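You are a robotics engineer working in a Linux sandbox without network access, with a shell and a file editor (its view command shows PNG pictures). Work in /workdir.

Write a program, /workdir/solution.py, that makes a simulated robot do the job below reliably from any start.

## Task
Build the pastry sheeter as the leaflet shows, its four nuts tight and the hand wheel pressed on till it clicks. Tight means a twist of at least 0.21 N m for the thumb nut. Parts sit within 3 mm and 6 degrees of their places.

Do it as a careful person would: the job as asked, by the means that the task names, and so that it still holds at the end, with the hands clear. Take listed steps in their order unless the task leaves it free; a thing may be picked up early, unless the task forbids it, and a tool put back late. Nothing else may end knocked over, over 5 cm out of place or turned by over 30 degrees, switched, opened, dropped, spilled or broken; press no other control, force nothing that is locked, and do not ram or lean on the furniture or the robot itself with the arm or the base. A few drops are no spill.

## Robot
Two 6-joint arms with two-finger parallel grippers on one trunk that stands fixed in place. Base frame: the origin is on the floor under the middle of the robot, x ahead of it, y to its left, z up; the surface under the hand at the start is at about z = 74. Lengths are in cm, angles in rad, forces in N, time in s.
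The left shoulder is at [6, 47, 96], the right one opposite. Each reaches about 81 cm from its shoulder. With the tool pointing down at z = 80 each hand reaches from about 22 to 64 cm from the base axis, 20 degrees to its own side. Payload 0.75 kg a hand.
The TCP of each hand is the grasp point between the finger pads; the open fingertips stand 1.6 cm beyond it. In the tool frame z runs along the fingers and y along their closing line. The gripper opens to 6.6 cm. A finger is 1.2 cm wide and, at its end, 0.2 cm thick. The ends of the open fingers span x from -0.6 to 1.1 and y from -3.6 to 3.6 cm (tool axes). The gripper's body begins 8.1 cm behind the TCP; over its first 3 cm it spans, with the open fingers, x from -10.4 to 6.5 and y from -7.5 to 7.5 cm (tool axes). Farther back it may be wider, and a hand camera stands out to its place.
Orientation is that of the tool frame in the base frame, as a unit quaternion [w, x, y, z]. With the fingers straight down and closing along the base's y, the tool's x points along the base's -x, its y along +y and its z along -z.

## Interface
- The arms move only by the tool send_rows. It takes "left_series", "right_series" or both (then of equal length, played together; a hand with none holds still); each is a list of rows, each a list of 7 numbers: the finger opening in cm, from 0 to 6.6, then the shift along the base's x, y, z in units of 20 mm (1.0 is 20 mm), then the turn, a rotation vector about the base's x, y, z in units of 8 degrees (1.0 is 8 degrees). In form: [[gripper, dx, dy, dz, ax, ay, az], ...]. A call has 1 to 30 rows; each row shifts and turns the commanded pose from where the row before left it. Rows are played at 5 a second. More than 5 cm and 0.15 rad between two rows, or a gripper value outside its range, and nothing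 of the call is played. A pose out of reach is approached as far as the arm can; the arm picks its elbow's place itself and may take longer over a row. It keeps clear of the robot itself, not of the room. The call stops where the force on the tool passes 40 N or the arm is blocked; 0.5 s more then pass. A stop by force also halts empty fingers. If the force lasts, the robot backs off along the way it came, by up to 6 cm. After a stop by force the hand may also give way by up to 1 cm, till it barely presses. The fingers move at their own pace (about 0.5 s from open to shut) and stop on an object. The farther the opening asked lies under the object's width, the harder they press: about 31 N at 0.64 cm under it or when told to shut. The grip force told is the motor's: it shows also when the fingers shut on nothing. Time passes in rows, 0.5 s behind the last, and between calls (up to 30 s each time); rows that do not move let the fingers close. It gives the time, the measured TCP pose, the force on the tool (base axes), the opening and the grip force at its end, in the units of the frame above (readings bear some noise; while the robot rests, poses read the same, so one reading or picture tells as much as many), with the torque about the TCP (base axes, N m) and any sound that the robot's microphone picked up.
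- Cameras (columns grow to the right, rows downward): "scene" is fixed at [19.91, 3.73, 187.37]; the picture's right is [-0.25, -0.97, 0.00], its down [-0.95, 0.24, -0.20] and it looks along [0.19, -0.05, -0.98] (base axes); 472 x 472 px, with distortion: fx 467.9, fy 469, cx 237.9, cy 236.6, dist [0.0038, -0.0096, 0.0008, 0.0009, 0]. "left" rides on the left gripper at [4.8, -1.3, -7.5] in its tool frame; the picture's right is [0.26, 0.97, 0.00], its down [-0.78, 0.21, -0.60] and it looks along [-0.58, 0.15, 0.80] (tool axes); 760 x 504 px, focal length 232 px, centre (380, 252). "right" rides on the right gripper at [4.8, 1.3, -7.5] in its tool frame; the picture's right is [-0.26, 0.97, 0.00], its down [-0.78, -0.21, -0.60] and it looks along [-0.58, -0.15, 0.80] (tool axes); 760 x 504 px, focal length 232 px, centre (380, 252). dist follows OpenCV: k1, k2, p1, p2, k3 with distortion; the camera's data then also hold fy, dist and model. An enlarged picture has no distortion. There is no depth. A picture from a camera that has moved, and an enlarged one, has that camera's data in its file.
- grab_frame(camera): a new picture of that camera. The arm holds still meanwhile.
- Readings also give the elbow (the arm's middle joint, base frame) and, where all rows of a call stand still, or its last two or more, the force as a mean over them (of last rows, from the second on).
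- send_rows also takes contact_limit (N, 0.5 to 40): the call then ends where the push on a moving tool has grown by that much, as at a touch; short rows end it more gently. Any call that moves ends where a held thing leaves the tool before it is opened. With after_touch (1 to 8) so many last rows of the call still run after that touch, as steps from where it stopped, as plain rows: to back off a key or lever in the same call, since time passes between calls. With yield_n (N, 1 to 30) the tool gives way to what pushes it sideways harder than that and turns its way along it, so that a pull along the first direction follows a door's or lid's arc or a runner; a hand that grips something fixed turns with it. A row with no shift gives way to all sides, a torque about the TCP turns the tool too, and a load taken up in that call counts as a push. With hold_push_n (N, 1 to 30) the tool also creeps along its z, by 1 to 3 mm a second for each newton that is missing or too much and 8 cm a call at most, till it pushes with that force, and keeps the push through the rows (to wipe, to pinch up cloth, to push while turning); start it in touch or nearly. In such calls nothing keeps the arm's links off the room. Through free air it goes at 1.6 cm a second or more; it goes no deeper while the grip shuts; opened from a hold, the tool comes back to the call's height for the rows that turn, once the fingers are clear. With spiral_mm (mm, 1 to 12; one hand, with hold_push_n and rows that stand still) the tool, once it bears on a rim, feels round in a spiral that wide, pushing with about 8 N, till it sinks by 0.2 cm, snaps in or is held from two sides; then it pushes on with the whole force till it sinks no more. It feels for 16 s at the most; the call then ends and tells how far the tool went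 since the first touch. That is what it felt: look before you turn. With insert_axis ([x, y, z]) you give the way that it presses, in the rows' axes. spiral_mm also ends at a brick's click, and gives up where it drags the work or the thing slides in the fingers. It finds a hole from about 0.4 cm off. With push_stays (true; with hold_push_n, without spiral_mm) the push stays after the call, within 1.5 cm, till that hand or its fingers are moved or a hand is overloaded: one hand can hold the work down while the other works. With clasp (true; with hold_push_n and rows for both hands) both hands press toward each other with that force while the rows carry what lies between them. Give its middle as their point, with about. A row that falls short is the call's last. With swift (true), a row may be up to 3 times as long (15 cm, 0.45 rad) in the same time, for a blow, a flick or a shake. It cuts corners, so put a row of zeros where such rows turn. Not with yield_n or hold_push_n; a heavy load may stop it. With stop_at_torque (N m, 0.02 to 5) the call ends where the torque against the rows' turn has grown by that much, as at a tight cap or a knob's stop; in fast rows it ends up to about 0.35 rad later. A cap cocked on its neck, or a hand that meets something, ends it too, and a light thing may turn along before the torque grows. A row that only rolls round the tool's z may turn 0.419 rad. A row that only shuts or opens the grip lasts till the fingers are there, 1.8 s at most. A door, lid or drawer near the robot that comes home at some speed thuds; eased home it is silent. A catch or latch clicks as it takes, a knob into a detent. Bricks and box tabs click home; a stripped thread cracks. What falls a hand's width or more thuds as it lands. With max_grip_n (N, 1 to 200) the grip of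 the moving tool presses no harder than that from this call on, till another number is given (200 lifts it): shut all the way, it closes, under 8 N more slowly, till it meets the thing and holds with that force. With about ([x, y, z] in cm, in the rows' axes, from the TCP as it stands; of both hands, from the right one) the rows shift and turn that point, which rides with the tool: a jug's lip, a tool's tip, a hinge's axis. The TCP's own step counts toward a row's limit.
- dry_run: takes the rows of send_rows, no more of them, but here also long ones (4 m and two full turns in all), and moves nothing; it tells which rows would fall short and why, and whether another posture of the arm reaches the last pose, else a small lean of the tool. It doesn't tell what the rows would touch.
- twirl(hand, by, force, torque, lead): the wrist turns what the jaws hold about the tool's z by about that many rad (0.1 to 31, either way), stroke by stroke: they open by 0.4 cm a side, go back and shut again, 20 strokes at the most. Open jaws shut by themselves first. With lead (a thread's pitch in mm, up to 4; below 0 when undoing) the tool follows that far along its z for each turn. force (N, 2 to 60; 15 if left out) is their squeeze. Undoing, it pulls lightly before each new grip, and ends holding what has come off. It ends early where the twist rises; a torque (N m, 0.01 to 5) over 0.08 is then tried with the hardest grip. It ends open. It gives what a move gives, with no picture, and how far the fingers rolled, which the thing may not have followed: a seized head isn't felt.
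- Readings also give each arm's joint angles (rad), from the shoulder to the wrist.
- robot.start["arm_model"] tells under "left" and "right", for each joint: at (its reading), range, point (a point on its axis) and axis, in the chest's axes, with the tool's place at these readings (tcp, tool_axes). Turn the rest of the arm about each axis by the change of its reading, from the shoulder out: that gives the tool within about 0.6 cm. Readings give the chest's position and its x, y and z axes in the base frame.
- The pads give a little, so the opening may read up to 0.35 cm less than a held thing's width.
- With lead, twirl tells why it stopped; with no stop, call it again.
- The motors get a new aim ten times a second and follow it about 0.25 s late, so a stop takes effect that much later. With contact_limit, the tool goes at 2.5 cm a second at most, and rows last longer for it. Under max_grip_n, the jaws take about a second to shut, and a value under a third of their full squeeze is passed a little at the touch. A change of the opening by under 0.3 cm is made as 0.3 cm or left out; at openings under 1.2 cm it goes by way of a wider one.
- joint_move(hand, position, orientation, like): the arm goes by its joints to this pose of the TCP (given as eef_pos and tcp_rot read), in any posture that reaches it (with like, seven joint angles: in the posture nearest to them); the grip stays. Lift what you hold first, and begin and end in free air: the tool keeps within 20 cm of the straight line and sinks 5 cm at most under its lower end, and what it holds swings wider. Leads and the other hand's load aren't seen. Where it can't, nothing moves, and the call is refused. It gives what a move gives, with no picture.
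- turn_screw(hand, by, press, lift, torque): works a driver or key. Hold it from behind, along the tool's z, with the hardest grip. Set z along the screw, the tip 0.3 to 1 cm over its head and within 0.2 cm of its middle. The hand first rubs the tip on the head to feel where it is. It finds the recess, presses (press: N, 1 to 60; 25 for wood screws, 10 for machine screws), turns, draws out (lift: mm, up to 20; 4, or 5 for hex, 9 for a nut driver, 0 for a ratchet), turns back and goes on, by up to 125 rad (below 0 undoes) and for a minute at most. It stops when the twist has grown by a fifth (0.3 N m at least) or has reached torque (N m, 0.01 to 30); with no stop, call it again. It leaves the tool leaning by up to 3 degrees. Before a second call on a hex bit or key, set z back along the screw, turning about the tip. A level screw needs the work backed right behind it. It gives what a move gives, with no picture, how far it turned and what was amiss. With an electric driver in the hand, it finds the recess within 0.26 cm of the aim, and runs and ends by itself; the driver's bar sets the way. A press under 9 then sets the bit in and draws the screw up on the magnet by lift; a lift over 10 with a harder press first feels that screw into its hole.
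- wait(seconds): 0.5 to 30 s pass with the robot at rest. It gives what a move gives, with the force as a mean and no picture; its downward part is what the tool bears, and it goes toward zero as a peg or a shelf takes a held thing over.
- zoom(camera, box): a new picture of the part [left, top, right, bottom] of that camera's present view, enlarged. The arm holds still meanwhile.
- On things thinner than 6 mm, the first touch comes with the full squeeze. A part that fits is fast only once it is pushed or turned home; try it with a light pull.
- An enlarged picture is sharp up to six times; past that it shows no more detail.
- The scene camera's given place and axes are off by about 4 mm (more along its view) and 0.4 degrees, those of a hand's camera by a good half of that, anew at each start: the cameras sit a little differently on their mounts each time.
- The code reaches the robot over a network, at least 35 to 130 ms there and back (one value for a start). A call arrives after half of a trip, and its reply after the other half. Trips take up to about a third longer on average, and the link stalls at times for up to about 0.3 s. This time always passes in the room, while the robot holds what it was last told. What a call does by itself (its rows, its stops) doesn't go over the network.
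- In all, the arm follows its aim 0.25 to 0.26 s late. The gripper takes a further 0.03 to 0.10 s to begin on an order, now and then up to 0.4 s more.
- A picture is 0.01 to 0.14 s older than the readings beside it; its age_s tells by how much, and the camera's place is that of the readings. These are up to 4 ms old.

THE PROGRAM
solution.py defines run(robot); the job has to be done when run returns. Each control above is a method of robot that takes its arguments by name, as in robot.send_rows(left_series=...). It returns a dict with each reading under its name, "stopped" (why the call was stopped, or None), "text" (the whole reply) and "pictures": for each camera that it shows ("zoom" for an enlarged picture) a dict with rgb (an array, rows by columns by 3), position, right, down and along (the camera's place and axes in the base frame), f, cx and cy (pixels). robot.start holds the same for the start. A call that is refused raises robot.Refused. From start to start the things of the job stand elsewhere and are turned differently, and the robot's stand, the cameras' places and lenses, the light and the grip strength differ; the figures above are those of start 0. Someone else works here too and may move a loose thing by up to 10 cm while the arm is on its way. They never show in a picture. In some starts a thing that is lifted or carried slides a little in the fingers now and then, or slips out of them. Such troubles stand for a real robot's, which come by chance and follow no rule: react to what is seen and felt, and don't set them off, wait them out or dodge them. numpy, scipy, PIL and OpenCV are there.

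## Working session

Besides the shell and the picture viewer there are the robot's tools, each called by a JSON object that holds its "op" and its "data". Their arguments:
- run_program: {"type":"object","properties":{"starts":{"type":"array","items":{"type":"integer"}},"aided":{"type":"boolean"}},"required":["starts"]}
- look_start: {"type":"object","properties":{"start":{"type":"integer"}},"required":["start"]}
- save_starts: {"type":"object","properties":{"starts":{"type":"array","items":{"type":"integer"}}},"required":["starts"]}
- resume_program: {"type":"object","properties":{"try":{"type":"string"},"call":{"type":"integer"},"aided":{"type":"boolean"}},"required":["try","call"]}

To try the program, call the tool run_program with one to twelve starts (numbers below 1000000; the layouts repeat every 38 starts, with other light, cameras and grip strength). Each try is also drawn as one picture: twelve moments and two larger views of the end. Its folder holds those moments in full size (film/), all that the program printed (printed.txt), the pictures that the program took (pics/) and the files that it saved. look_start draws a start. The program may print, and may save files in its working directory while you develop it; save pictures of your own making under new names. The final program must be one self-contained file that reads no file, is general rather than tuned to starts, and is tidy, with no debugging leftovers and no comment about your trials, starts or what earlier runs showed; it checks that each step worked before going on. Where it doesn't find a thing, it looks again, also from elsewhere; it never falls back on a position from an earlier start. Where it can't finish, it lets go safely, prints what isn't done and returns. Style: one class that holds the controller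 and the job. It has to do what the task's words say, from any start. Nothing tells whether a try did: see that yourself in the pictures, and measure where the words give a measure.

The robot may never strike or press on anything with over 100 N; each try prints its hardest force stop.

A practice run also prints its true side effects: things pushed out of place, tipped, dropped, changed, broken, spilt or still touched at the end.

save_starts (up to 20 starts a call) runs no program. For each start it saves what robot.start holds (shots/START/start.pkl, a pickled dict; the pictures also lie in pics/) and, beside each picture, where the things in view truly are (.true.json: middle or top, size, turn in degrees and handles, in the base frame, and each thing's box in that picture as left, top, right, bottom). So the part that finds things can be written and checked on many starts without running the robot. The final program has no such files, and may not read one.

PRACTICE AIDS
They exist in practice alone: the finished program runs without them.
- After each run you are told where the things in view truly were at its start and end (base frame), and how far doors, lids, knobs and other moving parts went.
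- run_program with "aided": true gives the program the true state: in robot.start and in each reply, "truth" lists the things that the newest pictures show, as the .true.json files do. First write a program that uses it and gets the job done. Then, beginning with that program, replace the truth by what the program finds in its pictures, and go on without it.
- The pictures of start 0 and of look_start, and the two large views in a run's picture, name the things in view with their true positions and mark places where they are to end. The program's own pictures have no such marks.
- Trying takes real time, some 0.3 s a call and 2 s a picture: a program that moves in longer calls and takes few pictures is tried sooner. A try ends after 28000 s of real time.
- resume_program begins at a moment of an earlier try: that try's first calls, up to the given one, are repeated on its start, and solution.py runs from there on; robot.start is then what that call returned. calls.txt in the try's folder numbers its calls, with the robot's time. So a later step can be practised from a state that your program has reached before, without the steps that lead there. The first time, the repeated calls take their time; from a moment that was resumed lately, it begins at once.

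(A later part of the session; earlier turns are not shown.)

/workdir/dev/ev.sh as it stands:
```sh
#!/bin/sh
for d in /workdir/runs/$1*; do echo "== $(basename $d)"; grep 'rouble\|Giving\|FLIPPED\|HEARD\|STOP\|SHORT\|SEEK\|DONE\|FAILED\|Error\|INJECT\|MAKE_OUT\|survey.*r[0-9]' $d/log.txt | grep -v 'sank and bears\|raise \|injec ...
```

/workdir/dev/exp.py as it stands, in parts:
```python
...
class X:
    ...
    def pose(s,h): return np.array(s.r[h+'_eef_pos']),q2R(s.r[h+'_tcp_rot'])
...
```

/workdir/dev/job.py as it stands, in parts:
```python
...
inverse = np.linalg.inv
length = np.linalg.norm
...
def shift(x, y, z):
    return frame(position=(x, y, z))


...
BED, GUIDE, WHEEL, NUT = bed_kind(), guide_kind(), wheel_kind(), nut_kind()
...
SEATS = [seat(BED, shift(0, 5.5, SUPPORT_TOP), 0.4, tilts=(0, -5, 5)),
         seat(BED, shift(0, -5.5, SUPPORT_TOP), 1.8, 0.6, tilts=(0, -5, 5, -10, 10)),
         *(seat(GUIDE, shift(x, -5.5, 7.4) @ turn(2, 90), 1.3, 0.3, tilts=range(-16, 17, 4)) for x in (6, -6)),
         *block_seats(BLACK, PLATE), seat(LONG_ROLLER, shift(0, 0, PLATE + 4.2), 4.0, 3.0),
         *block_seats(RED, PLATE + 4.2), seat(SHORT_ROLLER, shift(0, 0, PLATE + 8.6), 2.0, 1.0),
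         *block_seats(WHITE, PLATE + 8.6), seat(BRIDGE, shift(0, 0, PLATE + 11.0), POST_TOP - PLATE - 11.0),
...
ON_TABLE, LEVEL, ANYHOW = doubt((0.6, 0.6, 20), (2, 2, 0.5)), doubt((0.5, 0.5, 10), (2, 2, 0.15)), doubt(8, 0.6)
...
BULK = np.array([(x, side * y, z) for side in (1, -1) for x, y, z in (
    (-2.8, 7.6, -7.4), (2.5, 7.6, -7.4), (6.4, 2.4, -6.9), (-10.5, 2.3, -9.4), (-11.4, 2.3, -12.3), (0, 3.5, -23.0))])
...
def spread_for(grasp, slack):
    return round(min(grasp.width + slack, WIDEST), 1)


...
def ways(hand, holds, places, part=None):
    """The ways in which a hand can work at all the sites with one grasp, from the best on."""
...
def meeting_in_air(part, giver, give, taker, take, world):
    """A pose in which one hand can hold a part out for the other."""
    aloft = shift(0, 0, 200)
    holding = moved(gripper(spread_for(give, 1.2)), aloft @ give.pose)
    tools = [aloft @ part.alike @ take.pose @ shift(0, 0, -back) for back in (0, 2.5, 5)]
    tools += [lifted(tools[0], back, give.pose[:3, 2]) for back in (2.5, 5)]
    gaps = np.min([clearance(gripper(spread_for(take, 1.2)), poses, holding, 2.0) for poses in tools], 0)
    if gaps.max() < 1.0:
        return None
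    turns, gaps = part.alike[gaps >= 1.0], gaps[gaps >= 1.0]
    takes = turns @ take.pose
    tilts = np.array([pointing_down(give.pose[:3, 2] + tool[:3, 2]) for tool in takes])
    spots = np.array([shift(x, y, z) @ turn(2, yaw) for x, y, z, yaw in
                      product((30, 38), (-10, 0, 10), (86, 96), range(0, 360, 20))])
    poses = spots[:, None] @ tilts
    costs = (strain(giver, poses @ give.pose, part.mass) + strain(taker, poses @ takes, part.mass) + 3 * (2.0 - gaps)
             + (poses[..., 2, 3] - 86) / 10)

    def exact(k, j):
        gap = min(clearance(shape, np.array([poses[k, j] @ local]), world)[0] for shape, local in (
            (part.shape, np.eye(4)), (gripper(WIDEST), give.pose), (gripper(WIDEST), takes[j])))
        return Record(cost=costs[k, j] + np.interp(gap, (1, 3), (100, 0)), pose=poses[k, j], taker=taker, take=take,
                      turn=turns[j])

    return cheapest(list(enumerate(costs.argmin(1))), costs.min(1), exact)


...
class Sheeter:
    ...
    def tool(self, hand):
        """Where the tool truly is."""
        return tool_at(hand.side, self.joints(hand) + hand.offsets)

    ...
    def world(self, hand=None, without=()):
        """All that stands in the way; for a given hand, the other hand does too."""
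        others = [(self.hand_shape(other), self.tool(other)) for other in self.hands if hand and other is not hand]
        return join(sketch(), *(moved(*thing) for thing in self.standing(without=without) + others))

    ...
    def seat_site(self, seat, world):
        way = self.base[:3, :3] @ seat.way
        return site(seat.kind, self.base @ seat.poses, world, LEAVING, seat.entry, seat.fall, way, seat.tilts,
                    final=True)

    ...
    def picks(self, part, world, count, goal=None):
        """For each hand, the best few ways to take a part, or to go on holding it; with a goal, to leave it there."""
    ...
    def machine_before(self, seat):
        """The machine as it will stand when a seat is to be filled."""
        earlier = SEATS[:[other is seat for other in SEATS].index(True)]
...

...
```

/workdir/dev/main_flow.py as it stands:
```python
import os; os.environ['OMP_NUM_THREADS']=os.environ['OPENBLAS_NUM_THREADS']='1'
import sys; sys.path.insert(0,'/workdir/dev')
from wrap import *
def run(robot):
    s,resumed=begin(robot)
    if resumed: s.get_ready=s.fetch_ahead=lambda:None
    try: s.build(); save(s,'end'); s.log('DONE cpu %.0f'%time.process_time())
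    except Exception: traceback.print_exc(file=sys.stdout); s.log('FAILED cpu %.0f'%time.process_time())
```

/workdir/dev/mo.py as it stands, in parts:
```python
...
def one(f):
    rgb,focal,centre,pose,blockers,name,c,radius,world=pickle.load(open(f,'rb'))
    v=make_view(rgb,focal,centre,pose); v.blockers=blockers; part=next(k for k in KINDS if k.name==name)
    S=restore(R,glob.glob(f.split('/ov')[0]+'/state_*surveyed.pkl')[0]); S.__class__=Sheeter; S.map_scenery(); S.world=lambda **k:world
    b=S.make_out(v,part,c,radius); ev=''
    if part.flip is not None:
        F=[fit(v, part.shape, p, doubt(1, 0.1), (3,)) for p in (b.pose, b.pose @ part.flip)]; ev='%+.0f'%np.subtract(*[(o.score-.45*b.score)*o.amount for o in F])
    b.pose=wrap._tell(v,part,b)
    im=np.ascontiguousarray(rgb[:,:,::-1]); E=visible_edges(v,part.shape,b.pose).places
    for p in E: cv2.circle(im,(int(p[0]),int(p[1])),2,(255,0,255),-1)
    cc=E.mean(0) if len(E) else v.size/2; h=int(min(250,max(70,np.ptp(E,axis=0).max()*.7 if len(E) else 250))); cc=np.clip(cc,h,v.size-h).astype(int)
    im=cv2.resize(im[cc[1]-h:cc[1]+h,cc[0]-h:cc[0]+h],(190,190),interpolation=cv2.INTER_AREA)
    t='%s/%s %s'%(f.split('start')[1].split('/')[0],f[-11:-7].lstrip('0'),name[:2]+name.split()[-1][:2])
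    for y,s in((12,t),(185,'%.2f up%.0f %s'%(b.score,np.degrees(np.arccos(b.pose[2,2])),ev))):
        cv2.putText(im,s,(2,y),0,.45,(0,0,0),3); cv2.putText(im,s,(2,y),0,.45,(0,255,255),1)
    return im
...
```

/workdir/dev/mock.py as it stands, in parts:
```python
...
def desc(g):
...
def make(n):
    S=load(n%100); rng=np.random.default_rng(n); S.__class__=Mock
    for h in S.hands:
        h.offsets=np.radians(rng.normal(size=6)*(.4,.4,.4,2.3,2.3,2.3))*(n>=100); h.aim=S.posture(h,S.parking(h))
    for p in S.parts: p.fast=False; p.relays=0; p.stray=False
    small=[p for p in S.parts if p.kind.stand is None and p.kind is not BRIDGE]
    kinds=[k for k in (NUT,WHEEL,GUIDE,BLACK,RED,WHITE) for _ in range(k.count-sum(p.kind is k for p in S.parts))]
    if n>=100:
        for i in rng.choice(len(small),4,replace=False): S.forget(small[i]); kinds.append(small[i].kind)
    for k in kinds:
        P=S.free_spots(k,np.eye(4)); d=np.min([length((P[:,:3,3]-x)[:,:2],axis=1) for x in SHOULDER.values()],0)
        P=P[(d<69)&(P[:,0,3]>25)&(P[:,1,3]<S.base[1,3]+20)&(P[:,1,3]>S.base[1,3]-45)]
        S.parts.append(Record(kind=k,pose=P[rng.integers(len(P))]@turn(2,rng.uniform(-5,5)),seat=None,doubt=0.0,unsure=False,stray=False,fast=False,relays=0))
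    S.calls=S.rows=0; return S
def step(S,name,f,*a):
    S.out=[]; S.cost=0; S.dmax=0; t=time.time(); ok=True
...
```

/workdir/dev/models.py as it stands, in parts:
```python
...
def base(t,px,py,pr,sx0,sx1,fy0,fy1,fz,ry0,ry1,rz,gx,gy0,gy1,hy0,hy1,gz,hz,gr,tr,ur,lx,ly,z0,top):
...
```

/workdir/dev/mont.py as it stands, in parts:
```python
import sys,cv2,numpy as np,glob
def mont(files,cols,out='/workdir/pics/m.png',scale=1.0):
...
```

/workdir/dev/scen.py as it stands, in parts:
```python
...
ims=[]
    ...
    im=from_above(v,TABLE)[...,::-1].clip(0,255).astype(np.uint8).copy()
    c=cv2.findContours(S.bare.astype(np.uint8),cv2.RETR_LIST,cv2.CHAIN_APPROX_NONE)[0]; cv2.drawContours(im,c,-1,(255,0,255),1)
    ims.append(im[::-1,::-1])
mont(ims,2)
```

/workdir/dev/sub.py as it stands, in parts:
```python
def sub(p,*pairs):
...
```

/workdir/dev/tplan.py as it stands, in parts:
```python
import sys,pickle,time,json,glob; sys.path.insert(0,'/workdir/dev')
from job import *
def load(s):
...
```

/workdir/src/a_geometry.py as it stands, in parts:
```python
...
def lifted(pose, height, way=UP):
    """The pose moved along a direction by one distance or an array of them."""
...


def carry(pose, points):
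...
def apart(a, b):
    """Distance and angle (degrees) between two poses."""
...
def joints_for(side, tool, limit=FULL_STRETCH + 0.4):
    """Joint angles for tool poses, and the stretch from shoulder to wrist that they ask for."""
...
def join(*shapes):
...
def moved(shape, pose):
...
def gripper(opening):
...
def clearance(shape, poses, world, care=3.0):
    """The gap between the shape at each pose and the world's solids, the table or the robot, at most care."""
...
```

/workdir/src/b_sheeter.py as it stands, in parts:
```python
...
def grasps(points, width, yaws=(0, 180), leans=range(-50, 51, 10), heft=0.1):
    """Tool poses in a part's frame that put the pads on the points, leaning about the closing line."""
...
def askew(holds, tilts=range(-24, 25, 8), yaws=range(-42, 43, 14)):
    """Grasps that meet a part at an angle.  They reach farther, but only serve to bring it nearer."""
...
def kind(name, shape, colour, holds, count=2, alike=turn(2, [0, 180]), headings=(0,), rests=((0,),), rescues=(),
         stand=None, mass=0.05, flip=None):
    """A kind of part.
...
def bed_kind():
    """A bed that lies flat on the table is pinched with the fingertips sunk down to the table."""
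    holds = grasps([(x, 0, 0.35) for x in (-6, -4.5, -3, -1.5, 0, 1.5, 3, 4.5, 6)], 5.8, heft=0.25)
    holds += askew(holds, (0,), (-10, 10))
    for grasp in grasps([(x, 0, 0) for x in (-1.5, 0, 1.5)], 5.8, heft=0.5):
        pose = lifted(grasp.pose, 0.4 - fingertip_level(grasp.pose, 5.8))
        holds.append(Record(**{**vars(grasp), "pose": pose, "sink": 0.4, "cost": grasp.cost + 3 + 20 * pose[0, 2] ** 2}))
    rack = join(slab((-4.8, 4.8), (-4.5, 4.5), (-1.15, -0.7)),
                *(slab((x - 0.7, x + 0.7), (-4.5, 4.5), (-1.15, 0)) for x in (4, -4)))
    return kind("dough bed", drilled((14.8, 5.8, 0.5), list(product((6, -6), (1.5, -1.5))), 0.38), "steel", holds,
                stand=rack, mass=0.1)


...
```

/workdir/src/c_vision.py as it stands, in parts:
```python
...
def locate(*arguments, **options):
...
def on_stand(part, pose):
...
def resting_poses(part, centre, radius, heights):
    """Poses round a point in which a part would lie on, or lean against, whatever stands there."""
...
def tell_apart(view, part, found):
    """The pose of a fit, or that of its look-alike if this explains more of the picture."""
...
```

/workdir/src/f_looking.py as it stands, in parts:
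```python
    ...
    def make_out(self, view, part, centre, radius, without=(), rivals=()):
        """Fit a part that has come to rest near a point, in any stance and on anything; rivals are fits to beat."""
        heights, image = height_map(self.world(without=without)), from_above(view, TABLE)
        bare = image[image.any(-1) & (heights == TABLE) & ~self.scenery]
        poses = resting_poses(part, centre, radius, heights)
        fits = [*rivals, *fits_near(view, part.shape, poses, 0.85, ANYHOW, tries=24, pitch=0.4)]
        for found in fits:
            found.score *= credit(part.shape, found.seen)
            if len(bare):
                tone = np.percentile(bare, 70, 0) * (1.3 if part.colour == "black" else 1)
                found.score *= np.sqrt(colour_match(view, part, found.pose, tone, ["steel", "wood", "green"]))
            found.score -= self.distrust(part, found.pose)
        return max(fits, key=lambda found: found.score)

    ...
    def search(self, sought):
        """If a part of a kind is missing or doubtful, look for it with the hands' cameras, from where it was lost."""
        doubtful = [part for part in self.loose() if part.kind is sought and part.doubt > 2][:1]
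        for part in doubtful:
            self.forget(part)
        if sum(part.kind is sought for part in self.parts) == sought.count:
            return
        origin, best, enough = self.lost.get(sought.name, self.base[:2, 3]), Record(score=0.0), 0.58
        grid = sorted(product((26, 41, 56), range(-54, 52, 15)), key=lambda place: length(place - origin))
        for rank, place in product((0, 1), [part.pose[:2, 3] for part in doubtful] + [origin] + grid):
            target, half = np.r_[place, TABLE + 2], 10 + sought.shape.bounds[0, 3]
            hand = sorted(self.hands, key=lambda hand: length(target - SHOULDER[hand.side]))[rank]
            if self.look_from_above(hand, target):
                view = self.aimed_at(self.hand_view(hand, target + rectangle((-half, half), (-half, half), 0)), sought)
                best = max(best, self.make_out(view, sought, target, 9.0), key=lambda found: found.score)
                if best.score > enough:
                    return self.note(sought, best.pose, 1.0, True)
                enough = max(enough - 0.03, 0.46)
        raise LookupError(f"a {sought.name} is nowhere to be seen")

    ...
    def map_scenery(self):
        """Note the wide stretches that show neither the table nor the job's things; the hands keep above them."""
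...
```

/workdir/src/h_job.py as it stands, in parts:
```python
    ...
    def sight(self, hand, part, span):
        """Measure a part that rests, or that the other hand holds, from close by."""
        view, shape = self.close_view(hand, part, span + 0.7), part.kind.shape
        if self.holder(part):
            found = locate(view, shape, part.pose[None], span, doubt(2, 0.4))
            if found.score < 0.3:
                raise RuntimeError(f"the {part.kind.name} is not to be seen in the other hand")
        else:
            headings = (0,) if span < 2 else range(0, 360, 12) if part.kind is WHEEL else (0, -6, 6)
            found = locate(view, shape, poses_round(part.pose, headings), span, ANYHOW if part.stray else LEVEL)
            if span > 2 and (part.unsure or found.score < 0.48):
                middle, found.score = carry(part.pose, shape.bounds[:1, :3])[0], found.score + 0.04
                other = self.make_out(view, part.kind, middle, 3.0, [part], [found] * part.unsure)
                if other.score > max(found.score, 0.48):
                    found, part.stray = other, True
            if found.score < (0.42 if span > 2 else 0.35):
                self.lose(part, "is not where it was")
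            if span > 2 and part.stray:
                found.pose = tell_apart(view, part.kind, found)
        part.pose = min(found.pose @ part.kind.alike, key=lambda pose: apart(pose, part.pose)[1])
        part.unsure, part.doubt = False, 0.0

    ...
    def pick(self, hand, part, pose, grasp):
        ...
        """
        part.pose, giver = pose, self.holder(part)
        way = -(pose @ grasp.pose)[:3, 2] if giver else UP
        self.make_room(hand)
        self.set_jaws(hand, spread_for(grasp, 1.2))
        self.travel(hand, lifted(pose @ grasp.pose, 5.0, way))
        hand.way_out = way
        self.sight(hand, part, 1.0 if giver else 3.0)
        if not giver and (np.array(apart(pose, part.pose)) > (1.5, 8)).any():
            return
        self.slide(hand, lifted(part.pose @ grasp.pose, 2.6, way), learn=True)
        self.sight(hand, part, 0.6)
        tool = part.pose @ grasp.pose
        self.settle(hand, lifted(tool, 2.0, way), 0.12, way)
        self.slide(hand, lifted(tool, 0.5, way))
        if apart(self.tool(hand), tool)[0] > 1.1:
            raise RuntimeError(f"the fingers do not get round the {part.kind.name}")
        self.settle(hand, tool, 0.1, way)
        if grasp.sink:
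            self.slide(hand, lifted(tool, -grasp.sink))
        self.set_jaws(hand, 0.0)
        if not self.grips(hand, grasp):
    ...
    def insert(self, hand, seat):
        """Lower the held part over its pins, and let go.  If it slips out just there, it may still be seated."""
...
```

View /workdir/pics/m.png

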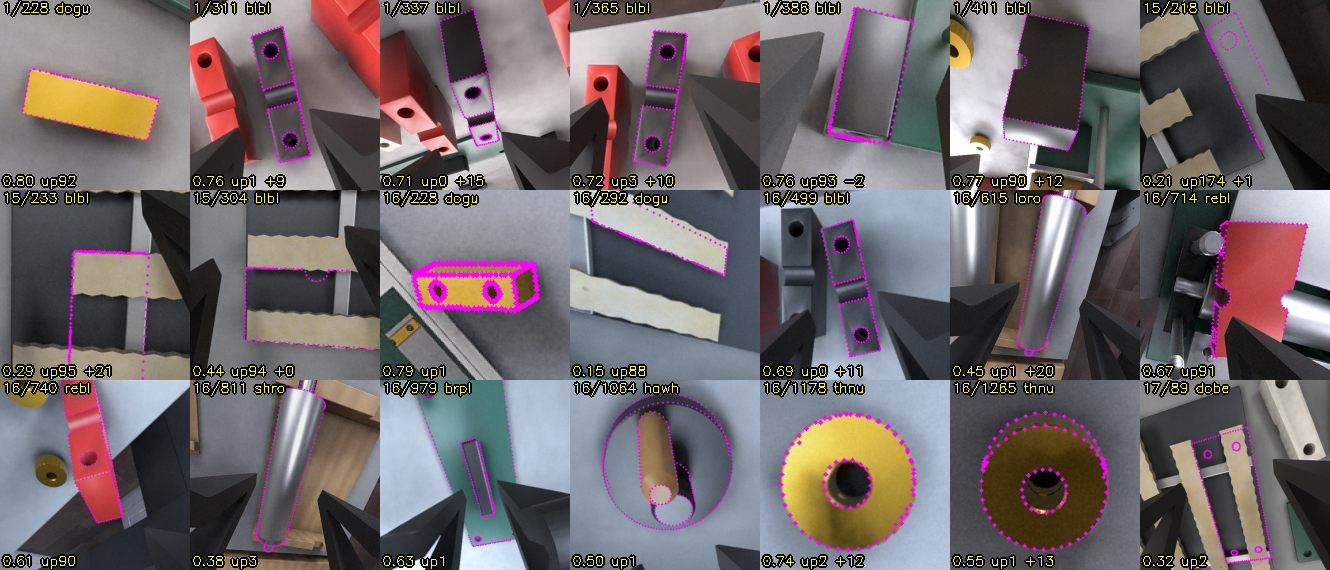

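```bash
cd /workdir/dev && cat > /tmp/e.py <<'E'
import sys; sys.path.insert(0,'/workdir/dev')
from sub import sub
sub('f_looking.py',
('''        poses = resting_poses(part, centre, radius, heights)
''','''        poses = resting_poses(part, centre, radius, heights)
        poses += [pose for _, pose in self.stands if on_stand(part, pose) and length(pose[:3, 3] - centre) < radius + 4
                  and all(apart(pose, other.pose)[0] > 3 for other in self.parts)]
'''),
('''                best = max(best, self.make_out(view, sought, target, 9.0), key=lambda found: found.score)
''','''                rivals = [locate(view, sought.shape, part.pose[None], 2.0, ANYHOW) for part in doubtful]
                best = max(best, self.make_out(view, sought, target, 9.0, (), rivals), key=lambda found: found.score)
'''))
sub('h_job.py',
('''            if span > 2 and part.stray:
                found.pose = tell_apart(view, part.kind, found)
''','''        if span >= 1 and part.stray:
            found.pose = tell_apart(view, part.kind, found)
'''),
('''        if not giver and (np.array(apart(pose, part.pose)) > (1.5, 8)).any():
            return
''','''        if not giver and (np.array(apart(pose, part.pose)) > (1.5, 8)).any():
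            return
        if apart(pose, part.pose)[1] > 90:
            giver.grasp.pose, giver.grasp.final = inverse(part.pose) @ self.tool(giver), False
            raise RuntimeError(f"the {part.kind.name} is the other way round")
'''))
sub('/workdir/dev/tplan.py',("    return S\ndef load0","    S.map_scenery()\n    for p in S.parts: p.doubt=0.0\n    return S\ndef load0"))
sub('/workdir/dev/scen.py',("c=cv2.findContours(S.bare","S.map_scenery(); c=cv2.findContours(S.scenery"),("mont(ims,2)","mont(ims,3,scale=.7)"))
E
python3 /tmp/e.py && ../mk.sh && export OMP_NUM_THREADS=1 OPENBLAS_NUM_THREADS=1 && python3 scen.py && time python3 mock.py 0-19
```

```text
0 ok 29s: 3dogu c20 r+0.0/+24~ >T(28,-0) l-1.0/+5
1 ok 126s: 0dobe c19 l+6.0/-20 >Ar+0.0/-30 29s | 1dobe c19 l-6.0/+20 >Ar+0.0/+30 25s | 6loro c19 l-1.5/-0 >Ar+1.5/+0 13s | 9shro c14 l+1.5/+0 >Ar-1.5/-0 38s
2 ok 68s: 0dobe c19 l+6.0/-20 >Ar+0.0/+30 34s | 6loro c19 l-1.5/+30 >Ar+1.5/-10 14s
3 ok 23s: ahead c20 l+0.0/+40* >T(54,46) l+0.0/+30 >T(39,36)
4 ok 82s: 0dobe c19 l+6.0/-20 >Ar+0.0/-30 16s | 1dobe c52 l-6.0/+40~ >Ar+0.0/+20 | 6loro c20 l-1.5/-10 >Ar+1.5/-20 10s | 9shro c15 l+1.5/+0 >Ar-1.5/+20 41s
5 ok 124s: 0dobe c19 l+6.0/-20 >Ar+0.0/-30 35s | 1dobe c19 l+6.0/-20 >Ar+0.0/+30 30s | 9shro c10 r-1.5/+40 39s
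6 ok 29s: ahead c19 l+0.0/+45 >T(44,44)
7 ok 35s: 2dogu c20 r+0.0/+0 >T(28,-5) l-2.0/-15 tilt12 d58.9 | 3dogu c22 r-2.0/-15 tilt16 d59.1
8 ok 27s: 5blbl c20 r+1.6/+26~ >T(25,1) l+0.0/-5
9 BAD 126s: 0dobe c19 l-6.0/+20 >Ar+0.0/-30 27s | 1dobe c23 l+6.0/-10 >Ar-3.0/+20 31s | 6loro c20 l+1.5/+10 >Ar-1.5/+20 11s | 9shro c15 l+1.5/+0 >Ar+1.5/+0 39s | 17hawh c0 r+0.0/+10 >T(31,-0) l+0.0/-10 >T(30,-0) l+0.0/-10 >T(30,-0) l+0.0/-10 FAIL the hand wheel does not get to its place
10 ok 39s: 0dobe c27 l+0.0/+0 >T(39,12) r-1.5/+30 11s | 3dogu c20 r-2.0/+50 | 6loro c21 l-1.5/-10 >Ar+3.0/-20 9s
11 ok 34s: 3dogu c21 r+0.0/+34~ >T(28,-0) l-1.0/-0
12 ok 114s: 0dobe c19 l-6.0/+20 >Ar+0.0/-30 36s | 1dobe c19 l+6.0/-20 >Ar+0.0/+30 18s | 9shro c15 l-1.5/+0 >Ar-1.5/+10 39s
13 ok 73s: 0dobe c19 l+6.0/-20 >Ar+0.0/+30 44s | 6loro c20 l-1.5/-0 >Ar+1.5/+0 12s
14 ok 22s: 
15 ok 27s: 
16 ok 40s: ahead c29 l+0.0/+44*~ >T(51,48) | 3dogu c19 r+2.0/-15 >T(39,-37) r+0.0/+45* 13s
17 ok 38s: 3dogu c18 r+0.0/+0 >T(27,-8) l+0.0/+45* tilt4
18 ok 41s: 3dogu c21 r-2.0/+45 tilt4 19s
19 ok 37s: 
real	9m30.735s
user	17m57.287s
sys	0m16.700s
```

View /workdir/pics/m.png

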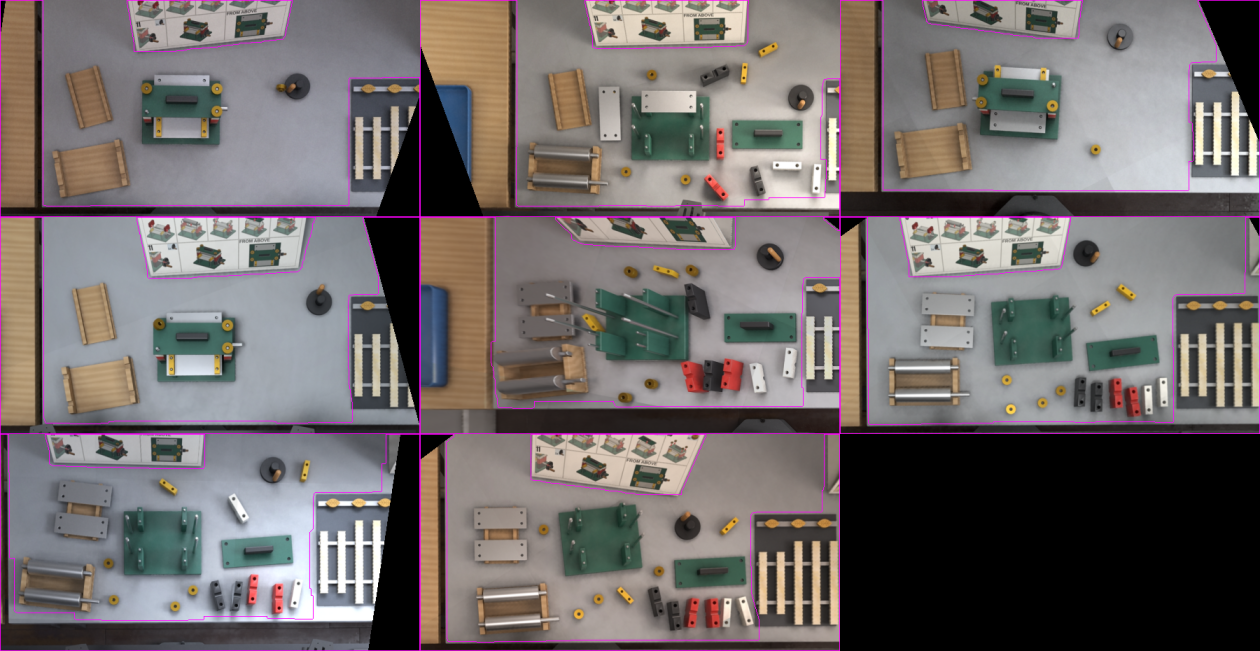

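```bash
cd /workdir/dev && export OMP_NUM_THREADS=1 OPENBLAS_NUM_THREADS=1 && cat > /tmp/x.py <<'E'
import sys; sys.path.insert(0,'/workdir/dev')
from mock import *
np.set_printoptions(precision=1,suppress=True,linewidth=200)
print(' '.join('%d:(%.0f,%.0f)%.0f'%(n,*S.base[:2,3],np.degrees(np.arctan2(*S.base[1::-1,0]))) for n in range(20) for S in [load(n)]))
S=make(9); seat=SEATS[-1]; W=S.machine_before(seat); print('far',S.hands[0].far_edge)
goal=S.seat_site(seat,W)
for name,G in (('hub',grasps([(0,0,2.0),(0,0,2.4)],2.35,range(0,360,30),range(-90,91,10))),('handle',grasps([(2.7,0,z) for z in (2.5,3.6,4.2)],1.4,range(0,360,30),range(-110,111,10)))):
  for h in S.hands:
    P=np.array([g.pose for g in G]); T=goal.poses@P[:,None]; d=joints_for(h.side,lifted(T,2.5,goal.way))[1]; z=carry(T,BULK)[...,2].min(-1)
    d=np.where(z>75,d,99); out=[]
    for k in np.argsort(d.ravel())[:4000]:
        i,j=divmod(k,d.shape[1]); g=G[i]
        c=clearance(gripper(spread_for(g,.6)),T[i,j][None],join(W,moved(WHEEL.shape,goal.poses[j])),1.3)[0]
        if c>.1:
            out.append('d%.1f lean%.0f z%s q%s'%(d[i,j],np.degrees(np.arccos(-g.pose[2,2])),T[i,j,:3,2],joints_for(h.side,T[i,j])[0]))
            if len(out)==2: break
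    print(name,h.side,out)
S=make(4); 
for p in S.parts:
    if p.kind is BED: print(p.pose[:3,3],np.degrees(np.arctan2(*p.pose[1::-1,0])),[('%.0f'%w.cost,desc(w.grasp)) for w in S.picks(p,S.world(without=[q for q in S.parts if q.kind is BED and q is not p]),12)])
print([(h.side,[('%.0f'%w.cost,desc(w.grasp)) for w in islice(ways(h,[g for g in BED.grasps if g.final],[S.seat_site(SEATS[k],S.machine_before(SEATS[k]))]),8)]) for h in S.hands for k in (0,1)])
E
python3 /tmp/x.py; python3 mont.py 2 1.4 ../shots/9/pics/000_scene.png ../shots/4/pics/000_scene.png
```

```text
0:(46,2)-90 1:(47,-12)-90 2:(42,-8)-90 3:(42,2)-90 4:(50,-12)-176 5:(42,-18)-90 6:(42,2)-90 7:(49,2)87 8:(41,-2)-90 9:(52,-15)-3 10:(49,-3)-93 11:(47,2)-91 12:(42,-16)-87 13:(43,-8)-87 14:(42,3)-87 15:(46,-0)-87 16:(47,8)-90 17:(49,2)96 18:(42,4)-92 19:(42,-2)-90
far 63.79999999999983
hub left ['d79.8 lean80 z[-0.2 -0.8 -0.5] q[-0.6  1.3  0.6 -1.1  1.1  3.1]', 'd79.8 lean80 z[-0.2 -0.8 -0.5] q[-0.6  1.3  0.6 -1.1  1.1  3.1]']
hub right ['d65.3 lean80 z[-0.1  0.9 -0.5] q[0.2 1.3 0.6 1.1 1.4 3. ]', 'd65.3 lean80 z[-0.1  0.9 -0.5] q[0.2 1.3 0.6 1.1 1.4 3. ]']
handle left ['d71.4 lean110 z[ 0.3 -0.8 -0.5] q[-0.7  1.3  0.6 -1.1  0.6  3.1]', 'd71.5 lean110 z[ 0.3 -0.8 -0.5] q[-0.7  1.3  0.6 -1.1  0.6  3. ]']
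handle right ['d56.2 lean110 z[ 0.4  0.8 -0.5] q[0.2 1.  1.1 1.4 0.8 2.6]', 'd56.3 lean110 z[ 0.4  0.8 -0.5] q[0.2 1.  1.1 1.5 0.8 2.6]']
[51.9 10.6 75.2] -99.0 [('4', '+0.0/-20'), ('4', '+0.0/+20'), ('4', '+0.0/+20'), ('4', '+0.0/-20'), ('4', '-1.5/+10'), ('4', '+1.5/-10'), ('4', '-1.5/+10'), ('4', '+1.5/-10'), ('4', '+0.0/-10'), ('4', '+0.0/+10'), ('4', '-1.5/+20'), ('4', '+1.5/-20')]
[60.8  9.2 75.2] -99.0 [('46', '-6.0/+40~'), ('46', '+6.0/+40~'), ('47', '-6.0/+40~'), ('47', '+6.0/+40~')]
[('left', []), ('left', [('29', '+0.0/-40'), ('29', '+0.0/+40'), ('39', '+0.0/+40'), ('39', '+0.0/-40')]), ('right', [('0', '+0.0/-10'), ('0', '+0.0/+10'), ('0', '+0.0/+10'), ('0', '+0.0/-10'), ('0', '+0.0/+0'), ('0', '+0.0/-0'), ('0', '+0.0/-20'), ('0', '+0.0/+20')]), ('right', [('1', '+0.0/-20'), ('1', '+0.0/+20'), ('1', '+0.0/-30'), ('1', '+0.0/+30'), ('1', '-1.5/+20'), ('1', '+1.5/-20'), ('1', '-1.5/+10'), ('1', '+1.5/-10')])]
```

View /workdir/pics/m.png

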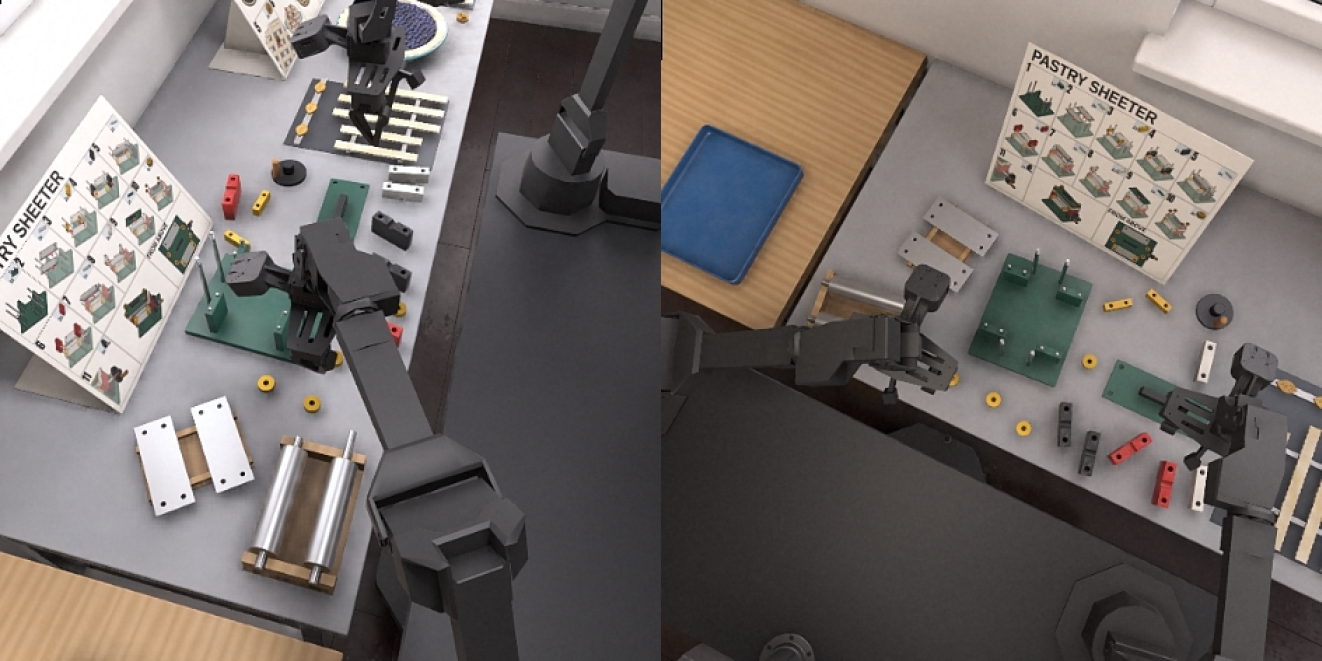

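```bash
cd /workdir/dev && cat > /tmp/e.py <<'E'
import sys; sys.path.insert(0,'/workdir/dev')
from sub import sub
sub('b_sheeter.py',('''    holds += askew(holds, (0,), (-10, 10))
''','''    holds += askew(grasps([(x, 0, 0.25) for x in (-6, -3, 0, 3, 6)], 5.8, leans=range(-40, 41, 20), heft=0.25),
                   (-6, 0, 6), (-8, 0, 8))
'''))
sub('d_planning.py',(('''    tools = [aloft @ part.alike''','''    takes = turns @'''),'''    turns, gaps = part.alike, np.inf
    for coming, going in ((0, 0), (2.5, 0), (5, 0), (0, 2.5), (0, 5)):
        tools = lifted(aloft @ turns @ take.pose @ shift(0, 0, -coming), going, give.pose[:3, 2])
        gaps = np.minimum(gaps, clearance(gripper(spread_for(take, 1.2)), tools, holding, 2.0))
        turns, gaps = turns[gaps >= 1.0], gaps[gaps >= 1.0]
        if not len(turns):
            return None
'''))
E
python3 /tmp/e.py && ../mk.sh && export OMP_NUM_THREADS=1 OPENBLAS_NUM_THREADS=1 && time python3 mock.py 4 1 && cp main_flow.py ../solution.py && rm -f resume.txt && mkdir -p /tmp/bg && cp job.py mock.py tplan.py /tmp/bg/ && cd /tmp/bg && sed -i "s|sys.path.insert(0,'/workdir/dev')|pass|" tplan.py && (nohup nice -n 19 python3 mock.py 100-108 110-119 200-208 210-219 > /tmp/bg/rand.txt 2>&1 &)
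```

```text
4 ok 42s: 0dobe c19 l-6.0/+20 >Ar+0.0/-30 | 1dobe c43 l+6.0/+41~ >Ar+0.0/+20 | 6loro c20 l-1.5/-10 >Ar+1.5/-20
1 ok 63s: 0dobe c19 l-6.0/+20 >Ar+0.0/-30 11s | 1dobe c19 l-6.0/+20 >Ar+0.0/+30 11s | 6loro c19 l-1.5/-0 >Ar+1.5/+0 8s
real	1m4.314s
user	1m38.009s
sys	0m2.710s
```

{"op": "run_program", "data": {"starts": [4,1,16,10]}}

```text
start 4: the program ran to its end; ended at 859 s after 476 calls; force stops 0; side effects: sh bed1 on the floor; picture: runs/038_start4/film.png
truly, at the start (base frame, cm): sheeter base middle [49.6, -11.5, 81.1], turned -176.0 degrees; black bearing block middle [33.4, -25.6, 76.1], turned -69.0 degrees; black bearing block middle [30.6, -31.8, 76.1], turned -80.0 degrees; red bearing block middle [34.5, -38.1, 76.2], turned -123.0 degrees; red bearing block middle [31.3, -46.2, 76.2], turned 100.0 degrees; white bearing block middle [33.5, -52.4, 75.2], turned -77.0 degrees; white bearing block middle [55.7, -45.2, 75.2], turned -82.0 degrees; long-axle roller middle [32.5, 16.2, 77.0], turned -172.0 degrees; short-axle roller middle [39.8, 18.8, 77.0], turned -172.0 degrees; steel dough bed middle [51.9, 10.6, 75.4], turned -99.0 degrees; yellow dough guide middle [59.2, -25.8, 74.9], turned 37.0 degrees; steel dough bed middle [60.8, 9.2, 75.4], turned -99.0 degrees; yellow dough guide middle [63.4, -32.8, 74.9], turned 161.0 degrees; bridge plate middle [45.5, -40.0, 75.5], turned -90.0 degrees; thumb nut middle [32.3, -2.7, 74.7], turned -32.0 degrees; thumb nut middle [46.5, -25.2, 74.7], turned 177.0 degrees
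truly, at the end (base frame, cm): sheeter base middle [49.6, -11.5, 81.1], turned -176.0 degrees; black bearing block middle [33.4, -25.6, 76.1], turned -69.0 degrees; black bearing block middle [30.6, -31.8, 76.1], turned -80.0 degrees; red bearing block middle [34.5, -38.1, 76.2], turned -123.0 degrees; red bearing block middle [31.3, -46.2, 76.2], turned 100.0 degrees; white bearing block middle [33.5, -52.4, 75.2], turned -77.0 degrees; white bearing block middle [55.7, -45.2, 75.2], turned -82.0 degrees; long-axle roller middle [32.5, 16.2, 77.0], turned -172.0 degrees; short-axle roller middle [39.8, 18.8, 77.0], turned -172.0 degrees; steel dough bed middle [50.0, -17.0, 81.2], turned -177.0 degrees; yellow dough guide middle [59.2, -25.8, 74.9], turned 37.0 degrees; steel dough bed middle [57.1, -37.8, 0.2], turned -80.0 degrees; yellow dough guide middle [63.4, -32.8, 74.9], turned 161.0 degrees; bridge plate middle [45.5, -40.0, 75.5], turned -90.0 degrees; thumb nut middle [32.3, -2.7, 74.7], turned -32.0 degrees; thumb nut middle [46.5, -25.2, 74.7], turned 177.0 degrees

start 1: the program ran to its end; ended at 2384 s after 1378 calls; force stops 0; side effects: none; picture: runs/038_start1/film.png
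truly, at the start (base frame, cm): sheeter base middle [47.0, -12.5, 81.1], turned -90.0 degrees; black bearing block middle [53.7, -27.6, 76.1], turned 102.0 degrees; black bearing block middle [33.2, -32.1, 76.1], turned -94.0 degrees; red bearing block middle [32.8, -27.1, 76.2], turned -75.0 degrees; red bearing block middle [33.5, -37.3, 76.2], turned -98.0 degrees; white bearing block middle [32.7, -43.7, 75.2], turned -80.0 degrees; white bearing block middle [36.9, -52.6, 75.2], turned -97.0 degrees; long-axle roller middle [31.0, 13.6, 77.0], turned -174.0 degrees; short-axle roller middle [38.4, 15.9, 77.0], turned -174.0 degrees; steel dough bed middle [47.3, 14.7, 75.4], turned -87.0 degrees; yellow dough guide middle [48.2, 2.3, 74.9], turned -53.0 degrees; steel dough bed middle [56.3, 15.1, 75.4], turned -87.0 degrees; yellow dough guide middle [62.8, -17.8, 74.9], turned -15.0 degrees; bridge plate middle [47.2, -43.8, 75.5], turned -90.0 degrees; thumb nut middle [62.6, -8.1, 74.7], turned 150.0 degrees; thumb nut middle [27.5, -6.5, 74.7], turned -89.0 degrees
truly, at the end (base frame, cm): sheeter base middle [47.0, -12.5, 81.1], turned -90.0 degrees; black bearing block middle [47.0, -3.7, 77.5], turned -90.0 degrees; black bearing block middle [47.0, -21.3, 77.5], turned -90.0 degrees; red bearing block middle [47.0, -3.6, 81.8], turned 90.0 degrees; red bearing block middle [47.0, -21.3, 81.8], turned -90.0 degrees; white bearing block middle [47.0, -3.7, 85.2], turned 90.0 degrees; white bearing block middle [47.0, -21.3, 85.2], turned 90.0 degrees; long-axle roller middle [47.0, -13.9, 79.6], turned -180.0 degrees; short-axle roller middle [47.0, -12.4, 83.9], turned 180.0 degrees; steel dough bed middle [41.5, -12.5, 81.2], turned -90.0 degrees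; yellow dough guide middle [41.5, -6.4, 82.4], turned 90.0 degrees; steel dough bed middle [52.4, -12.5, 81.2], turned -90.0 degrees; yellow dough guide middle [41.4, -18.5, 82.4], turned -90.0 degrees; bridge plate middle [47.0, -12.5, 87.9], turned 90.0 degrees; thumb nut middle [44.1, -3.7, 87.7], turned 66.0 degrees; thumb nut middle [44.2, -21.3, 87.7], turned -173.0 degrees

start 16: the program did not end by itself; ended at 485 s after 313 calls; force stops 10, the hardest at 40 N; side effects: none; picture: runs/038_start16/film.png
truly, at the start (base frame, cm): sheeter base middle [47.0, 7.5, 81.1], turned -90.0 degrees; black bearing block middle [31.7, -7.9, 76.1], turned -76.0 degrees; black bearing block middle [31.4, -13.2, 76.1], turned -98.0 degrees; red bearing block middle [33.2, -17.6, 76.2], turned -96.0 degrees; red bearing block middle [30.6, -24.7, 76.2], turned -91.0 degrees; white bearing block middle [56.5, -14.0, 75.2], turned -60.0 degrees; white bearing block middle [32.3, -30.2, 75.2], turned 79.0 degrees; long-axle roller middle [31.3, 36.5, 77.0], turned 173.0 degrees; short-axle roller middle [39.0, 37.1, 77.0], turned 173.0 degrees; steel dough bed middle [52.0, 30.5, 75.4], turned -97.0 degrees; yellow dough guide middle [62.9, 5.8, 74.9], turned 143.0 degrees; steel dough bed middle [60.9, 29.4, 75.4], turned -97.0 degrees; yellow dough guide middle [67.2, -33.1, 74.9], turned 78.0 degrees; bridge plate middle [44.6, -19.6, 75.5], turned -86.0 degrees; thumb nut middle [28.9, 4.0, 74.7], turned -147.0 degrees; thumb nut middle [33.5, -1.1, 74.7], turned 1.0 degrees
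truly, at the end (base frame, cm): sheeter base middle [44.5, 9.4, 81.1], turned -102.0 degrees; black bearing block middle [42.7, 0.7, 77.5], turned 78.0 degrees; black bearing block middle [31.4, -13.2, 76.1], turned -98.0 degrees; red bearing block middle [33.2, -17.6, 76.2], turned -96.0 degrees; red bearing block middle [30.6, -24.7, 76.2], turned -91.0 degrees; white bearing block middle [56.5, -14.0, 75.2], turned -60.0 degrees; white bearing block middle [32.3, -30.2, 75.2], turned 79.0 degrees; long-axle roller middle [31.3, 36.5, 77.0], turned 173.0 degrees; short-axle roller middle [39.0, 37.1, 77.0], turned 173.0 degrees; steel dough bed middle [49.9, 8.2, 81.2], turned -102.0 degrees; yellow dough guide middle [38.0, 4.7, 82.4], turned 77.0 degrees; steel dough bed middle [39.1, 10.5, 81.2], turned 78.0 degrees; yellow dough guide middle [40.4, 16.4, 82.4], turned 78.0 degrees; bridge plate middle [44.6, -19.6, 75.5], turned -86.0 degrees; thumb nut middle [28.9, 4.0, 74.7], turned -147.0 degrees; thumb nut middle [32.8, -2.1, 74.7], turned -1.0 degrees

start 10: the program ran to its end; ended at 2564 s after 1485 calls; force stops 0; side effects: none; picture: runs/038_start10/film.png
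truly, at the start (base frame, cm): sheeter base middle [48.7, -3.2, 81.1], turned -93.0 degrees; black bearing block middle [31.3, -20.7, 76.1], turned -112.0 degrees; black bearing block middle [56.5, -22.5, 76.1], turned -126.0 degrees; red bearing block middle [33.7, -27.0, 76.2], turned -72.0 degrees; red bearing block middle [34.2, -32.7, 76.2], turned -79.0 degrees; white bearing block middle [33.5, -37.5, 75.2], turned -90.0 degrees; white bearing block middle [32.0, -42.8, 75.2], turned -83.0 degrees; long-axle roller middle [30.0, 26.2, 77.0], turned -175.0 degrees; short-axle roller middle [37.4, 28.3, 77.0], turned -175.0 degrees; steel dough bed middle [47.2, 29.0, 75.4], turned -90.0 degrees; yellow dough guide middle [72.3, -27.1, 74.9], turned 149.0 degrees; steel dough bed middle [56.2, 29.1, 75.4], turned -90.0 degrees; yellow dough guide middle [61.4, -13.8, 74.9], turned -9.0 degrees; bridge plate middle [44.9, -33.9, 75.5], turned -92.0 degrees; thumb nut middle [50.5, 13.6, 74.7], turned 131.0 degrees; thumb nut middle [62.3, 9.8, 74.7], turned -93.0 degrees
truly, at the end (base frame, cm): sheeter base middle [48.7, -3.2, 81.1], turned -93.0 degrees; black bearing block middle [48.2, -12.0, 77.5], turned 87.0 degrees; black bearing block middle [49.2, 5.6, 77.5], turned -93.0 degrees; red bearing block middle [48.3, -12.0, 81.8], turned 87.0 degrees; red bearing block middle [49.2, 5.5, 81.8], turned 87.0 degrees; white bearing block middle [48.2, -12.0, 85.2], turned 87.0 degrees; white bearing block middle [49.2, 5.6, 85.2], turned 87.0 degrees; long-axle roller middle [48.7, -4.6, 79.6], turned -3.0 degrees; short-axle roller middle [48.7, -3.4, 83.9], turned 177.0 degrees; steel dough bed middle [54.2, -3.6, 81.2], turned -93.0 degrees; yellow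 dough guide middle [43.4, 3.1, 82.4], turned -93.0 degrees; steel dough bed middle [43.1, -3.0, 81.2], turned -93.0 degrees; yellow dough guide middle [42.9, -9.0, 82.4], turned -93.0 degrees; bridge plate middle [48.6, -3.3, 87.9], turned -93.0 degrees; thumb nut middle [51.9, 5.4, 87.7], turned -176.0 degrees; thumb nut middle [46.3, 5.7, 87.7], turned -76.0 degrees
```

```bash
cd /workdir; dev/ev.sh 038 130 26; cat /tmp/bg/rand.txt | grep -c ok; grep BAD /tmp/bg/rand.txt | grep -o '^[0-9]* BAD\|[^|:]*FAIL[^|]*' | cut -c1-150 | tr '\n' ' '
```

```text
== 038_start1
121 SEEK [-1.7 -0.7 -5.5] [ 1.1 -1.7 -0.8]
266 SEEK [ -0.2 0.3 -67.4] [ 0.2 -0.4 0.1]
576 SEEK [ 0. -2.5 -7.3] [ 0.8 -0.5 -0.1]
1370 SEEK [5.8 1.7 7.4] [-1.4 0.1 0.2]
1371 SEEK [-9.4 3.6 -6.6] [ 1. 1.2 -1.9]
HEARD 1372 heard: snap
1372 SEEK [ 2. 16. -2.3] [-0.1 -1.6 1.9]
1378 m93 DONE cpu 155
== 038_start10
STOP 98 row 14 (right hand): the held thing left the tool
110 m4 survey dobe(35,13)r0
115 MAKE_OUT dough bed r3 sc 0.82= n 139 at [34.9 12.8 73.8] up 0/90 1s
190 MAKE_OUT dough gui r3 sc 0.12 n 71 at [ 58.1 -11.2 75.8] up 95/82 1s
Trouble: the dough guide is not where it was
202 m8 survey dogu(64,-24)r0
208 MAKE_OUT dough gui r3 sc 0.86= n 127 at [ 64.4 -23.8 74.1] up 0/90 1s
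257 MAKE_OUT dough gui r3 sc 0.88= n 133 at [36. 9.4 73.9] up 2/91 1s
304 SEEK [ -0.7 -1.5 -85.5] [-0.2 0.5 0.9]
357 SEEK [ -0.6 1.2 -64.6] [-0.4 -0.9 -1.3]
437 SEEK [ -0.9 -1.8 -45.5] [ 0.9 -1.1 0.6]
490 SEEK [ 1.5 -0.7 -23.4] [-0.3 -0.9 -1.9]
STOP 650 row 4 (right hand): the held thing left the tool
662 m25 survey thnu(33,-15)r0
667 MAKE_OUT thumb nut r3 sc 0.71= n 87 at [ 32.6 -14.9 74. ] up 2/90 2s
965 SEEK [ 1.4 1.8 -7.1] [-0.4 0.4 -0.8]
Trouble: the thumb nut has missed its pins
1478 SEEK [ 0.8 17.9 -0.1] [0.1 0.9 0. ]
HEARD 1479 heard: snap
1479 SEEK [-0.3 1.6 1.5] [-2.7 2. -1.1]
1485 m94 DONE cpu 159
== 038_start16
141 MAKE_OUT dough gui r3 sc 0.79= n 127 at [50.8 44.5 73.6] up 8/92 1s
161 MAKE_OUT dough gui r3 sc 0.79= n 135 at [49.1 41.1 73.7] up 0/90 1s
STOP 284 row 5 (left hand): the force on the tool passed its limit at 40 N (the readings are from 
STOP 285 row 7 (left hand): the force on the tool passed its limit at 40 N (the readings are from 
STOP 286 row 7 (left hand): the force on the tool passed its limit at 40 N (the readings are from 
STOP 287 row 7 (left hand): the force on the tool passed its limit at 40 N (the readings are from 
STOP 288 row 7 (left hand): the force on the tool passed its limit at 40 N (the readings are from 
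STOP 289 row 7 (left hand): the force on the tool passed its limit at 40 N (the readings are from 
STOP 290 row 4 (left hand): the force on the tool passed its limit at 40 N (the readings are from 
STOP 291 row 7 (left hand): the force on the tool passed its limit at 40 N (the readings are from 
STOP 292 row 6 (left hand): the force on the tool passed its limit at 40 N (the readings are from 
STOP 293 row 4 (left hand): the force on the tool passed its limit at 40 N (the readings are from 
311 MAKE_OUT black blo r9 sc 0.50 n 154 at [45.8 -4.7 79.2] up 90/178 11s
313 MAKE_OUT black blo r9 sc 0.61 n 132 at [46.2 2.4 81.7] up 121/49 11s
== 038_start4
93 SEEK [-0.1 -0.7 -4.4] [-0.4 -0.5 -1.1]
Trouble: the dough bed is not to be seen in the other hand
STOP 140 row 8 (left hand): the held thing left the tool
152 m6 survey dobe(27,24)?3r0
156 MAKE_OUT dough bed r9 sc 0.43= n 163 at [27.4 24.5 75.8] up 6/84 3s
159 MAKE_OUT dough bed r9 sc 0.45= n 272 at [27. 22.9 75.4] up 3/87 3s
161 MAKE_OUT dough bed r9 sc 0.46= n 241 at [27.4 22.4 75.3] up 4/87 3s
164 MAKE_OUT dough bed r9 sc 0.26 n 120 at [26.1 -3.7 75.1] up 17/83 3s
167 MAKE_OUT dough bed r9 sc 0.45= n 258 at [27.4 22.4 75.1] up 1/90 3s
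172 MAKE_OUT dough bed r3 sc 0.45= n 126 at [28.2 23.9 75.6] up 8/85 1s
174 MAKE_OUT dough bed r3 sc 0.42 n 151 at [28.3 24. 77.7] up 21/85 1s
Trouble: the dough bed was not between the fingers
195 m8 survey dobe(27,24)?5r0
199 MAKE_OUT dough bed r9 sc 0.38 n 279 at [34.1 21.5 81. ] up 9/91 3s
201 MAKE_OUT dough bed r9 sc 0.37 n 279 at [34.7 19.5 79.7] up 3/92 3s
203 MAKE_OUT dough bed r9 sc 0.38 n 276 at [32.5 18.7 79.3] up 12/94 3s
207 MAKE_OUT dough bed r9 sc 0.49 n 180 at [33.2 31.4 74.8] up 14/83 3s
211 MAKE_OUT dough bed r3 sc 0.35= n 253 at [32.6 31.1 74.5] up 15/90 1s
Trouble: the dough bed is not where it was
222 m10 survey dobe(27,24)?5r0
226 MAKE_OUT dough bed r9 sc 0.36 n 261 at [35.7 19.3 78.9] up 7/97 3s
228 MAKE_OUT dough bed r9 sc 0.37 n 279 at [34.7 19.5 79.6] up 4/92 3s
230 MAKE_OUT dough bed r9 sc 0.38 n 230 at [34.5 20.8 80.1] up 19/95 3s
234 MAKE_OUT dough bed r9 sc 0.47 n 169 at [30.4 31.4 74.8] up 14/80 3s
238 MAKE_OUT dough bed r9 sc 0.30 n 166 at [47.5 14. 78.3] up 19/100 3s
240 MAKE_OUT dough bed r3 sc 0.37 n 151 at [30.3 30.9 74.8] up 20/105 1s
33
111 BAD  17hawh c0 FAIL is out of reach (59,-13) 116 BAD  16thnu c0 FAIL is out of reach (60,11) 206 BAD  16thnu c0 FAIL is out of reach (54,-4) 215 BAD  17hawh c0 FAIL is out of reach (65,-24) 218 BAD  16thnu c0 FAIL is out of reach (54,-5) 
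```

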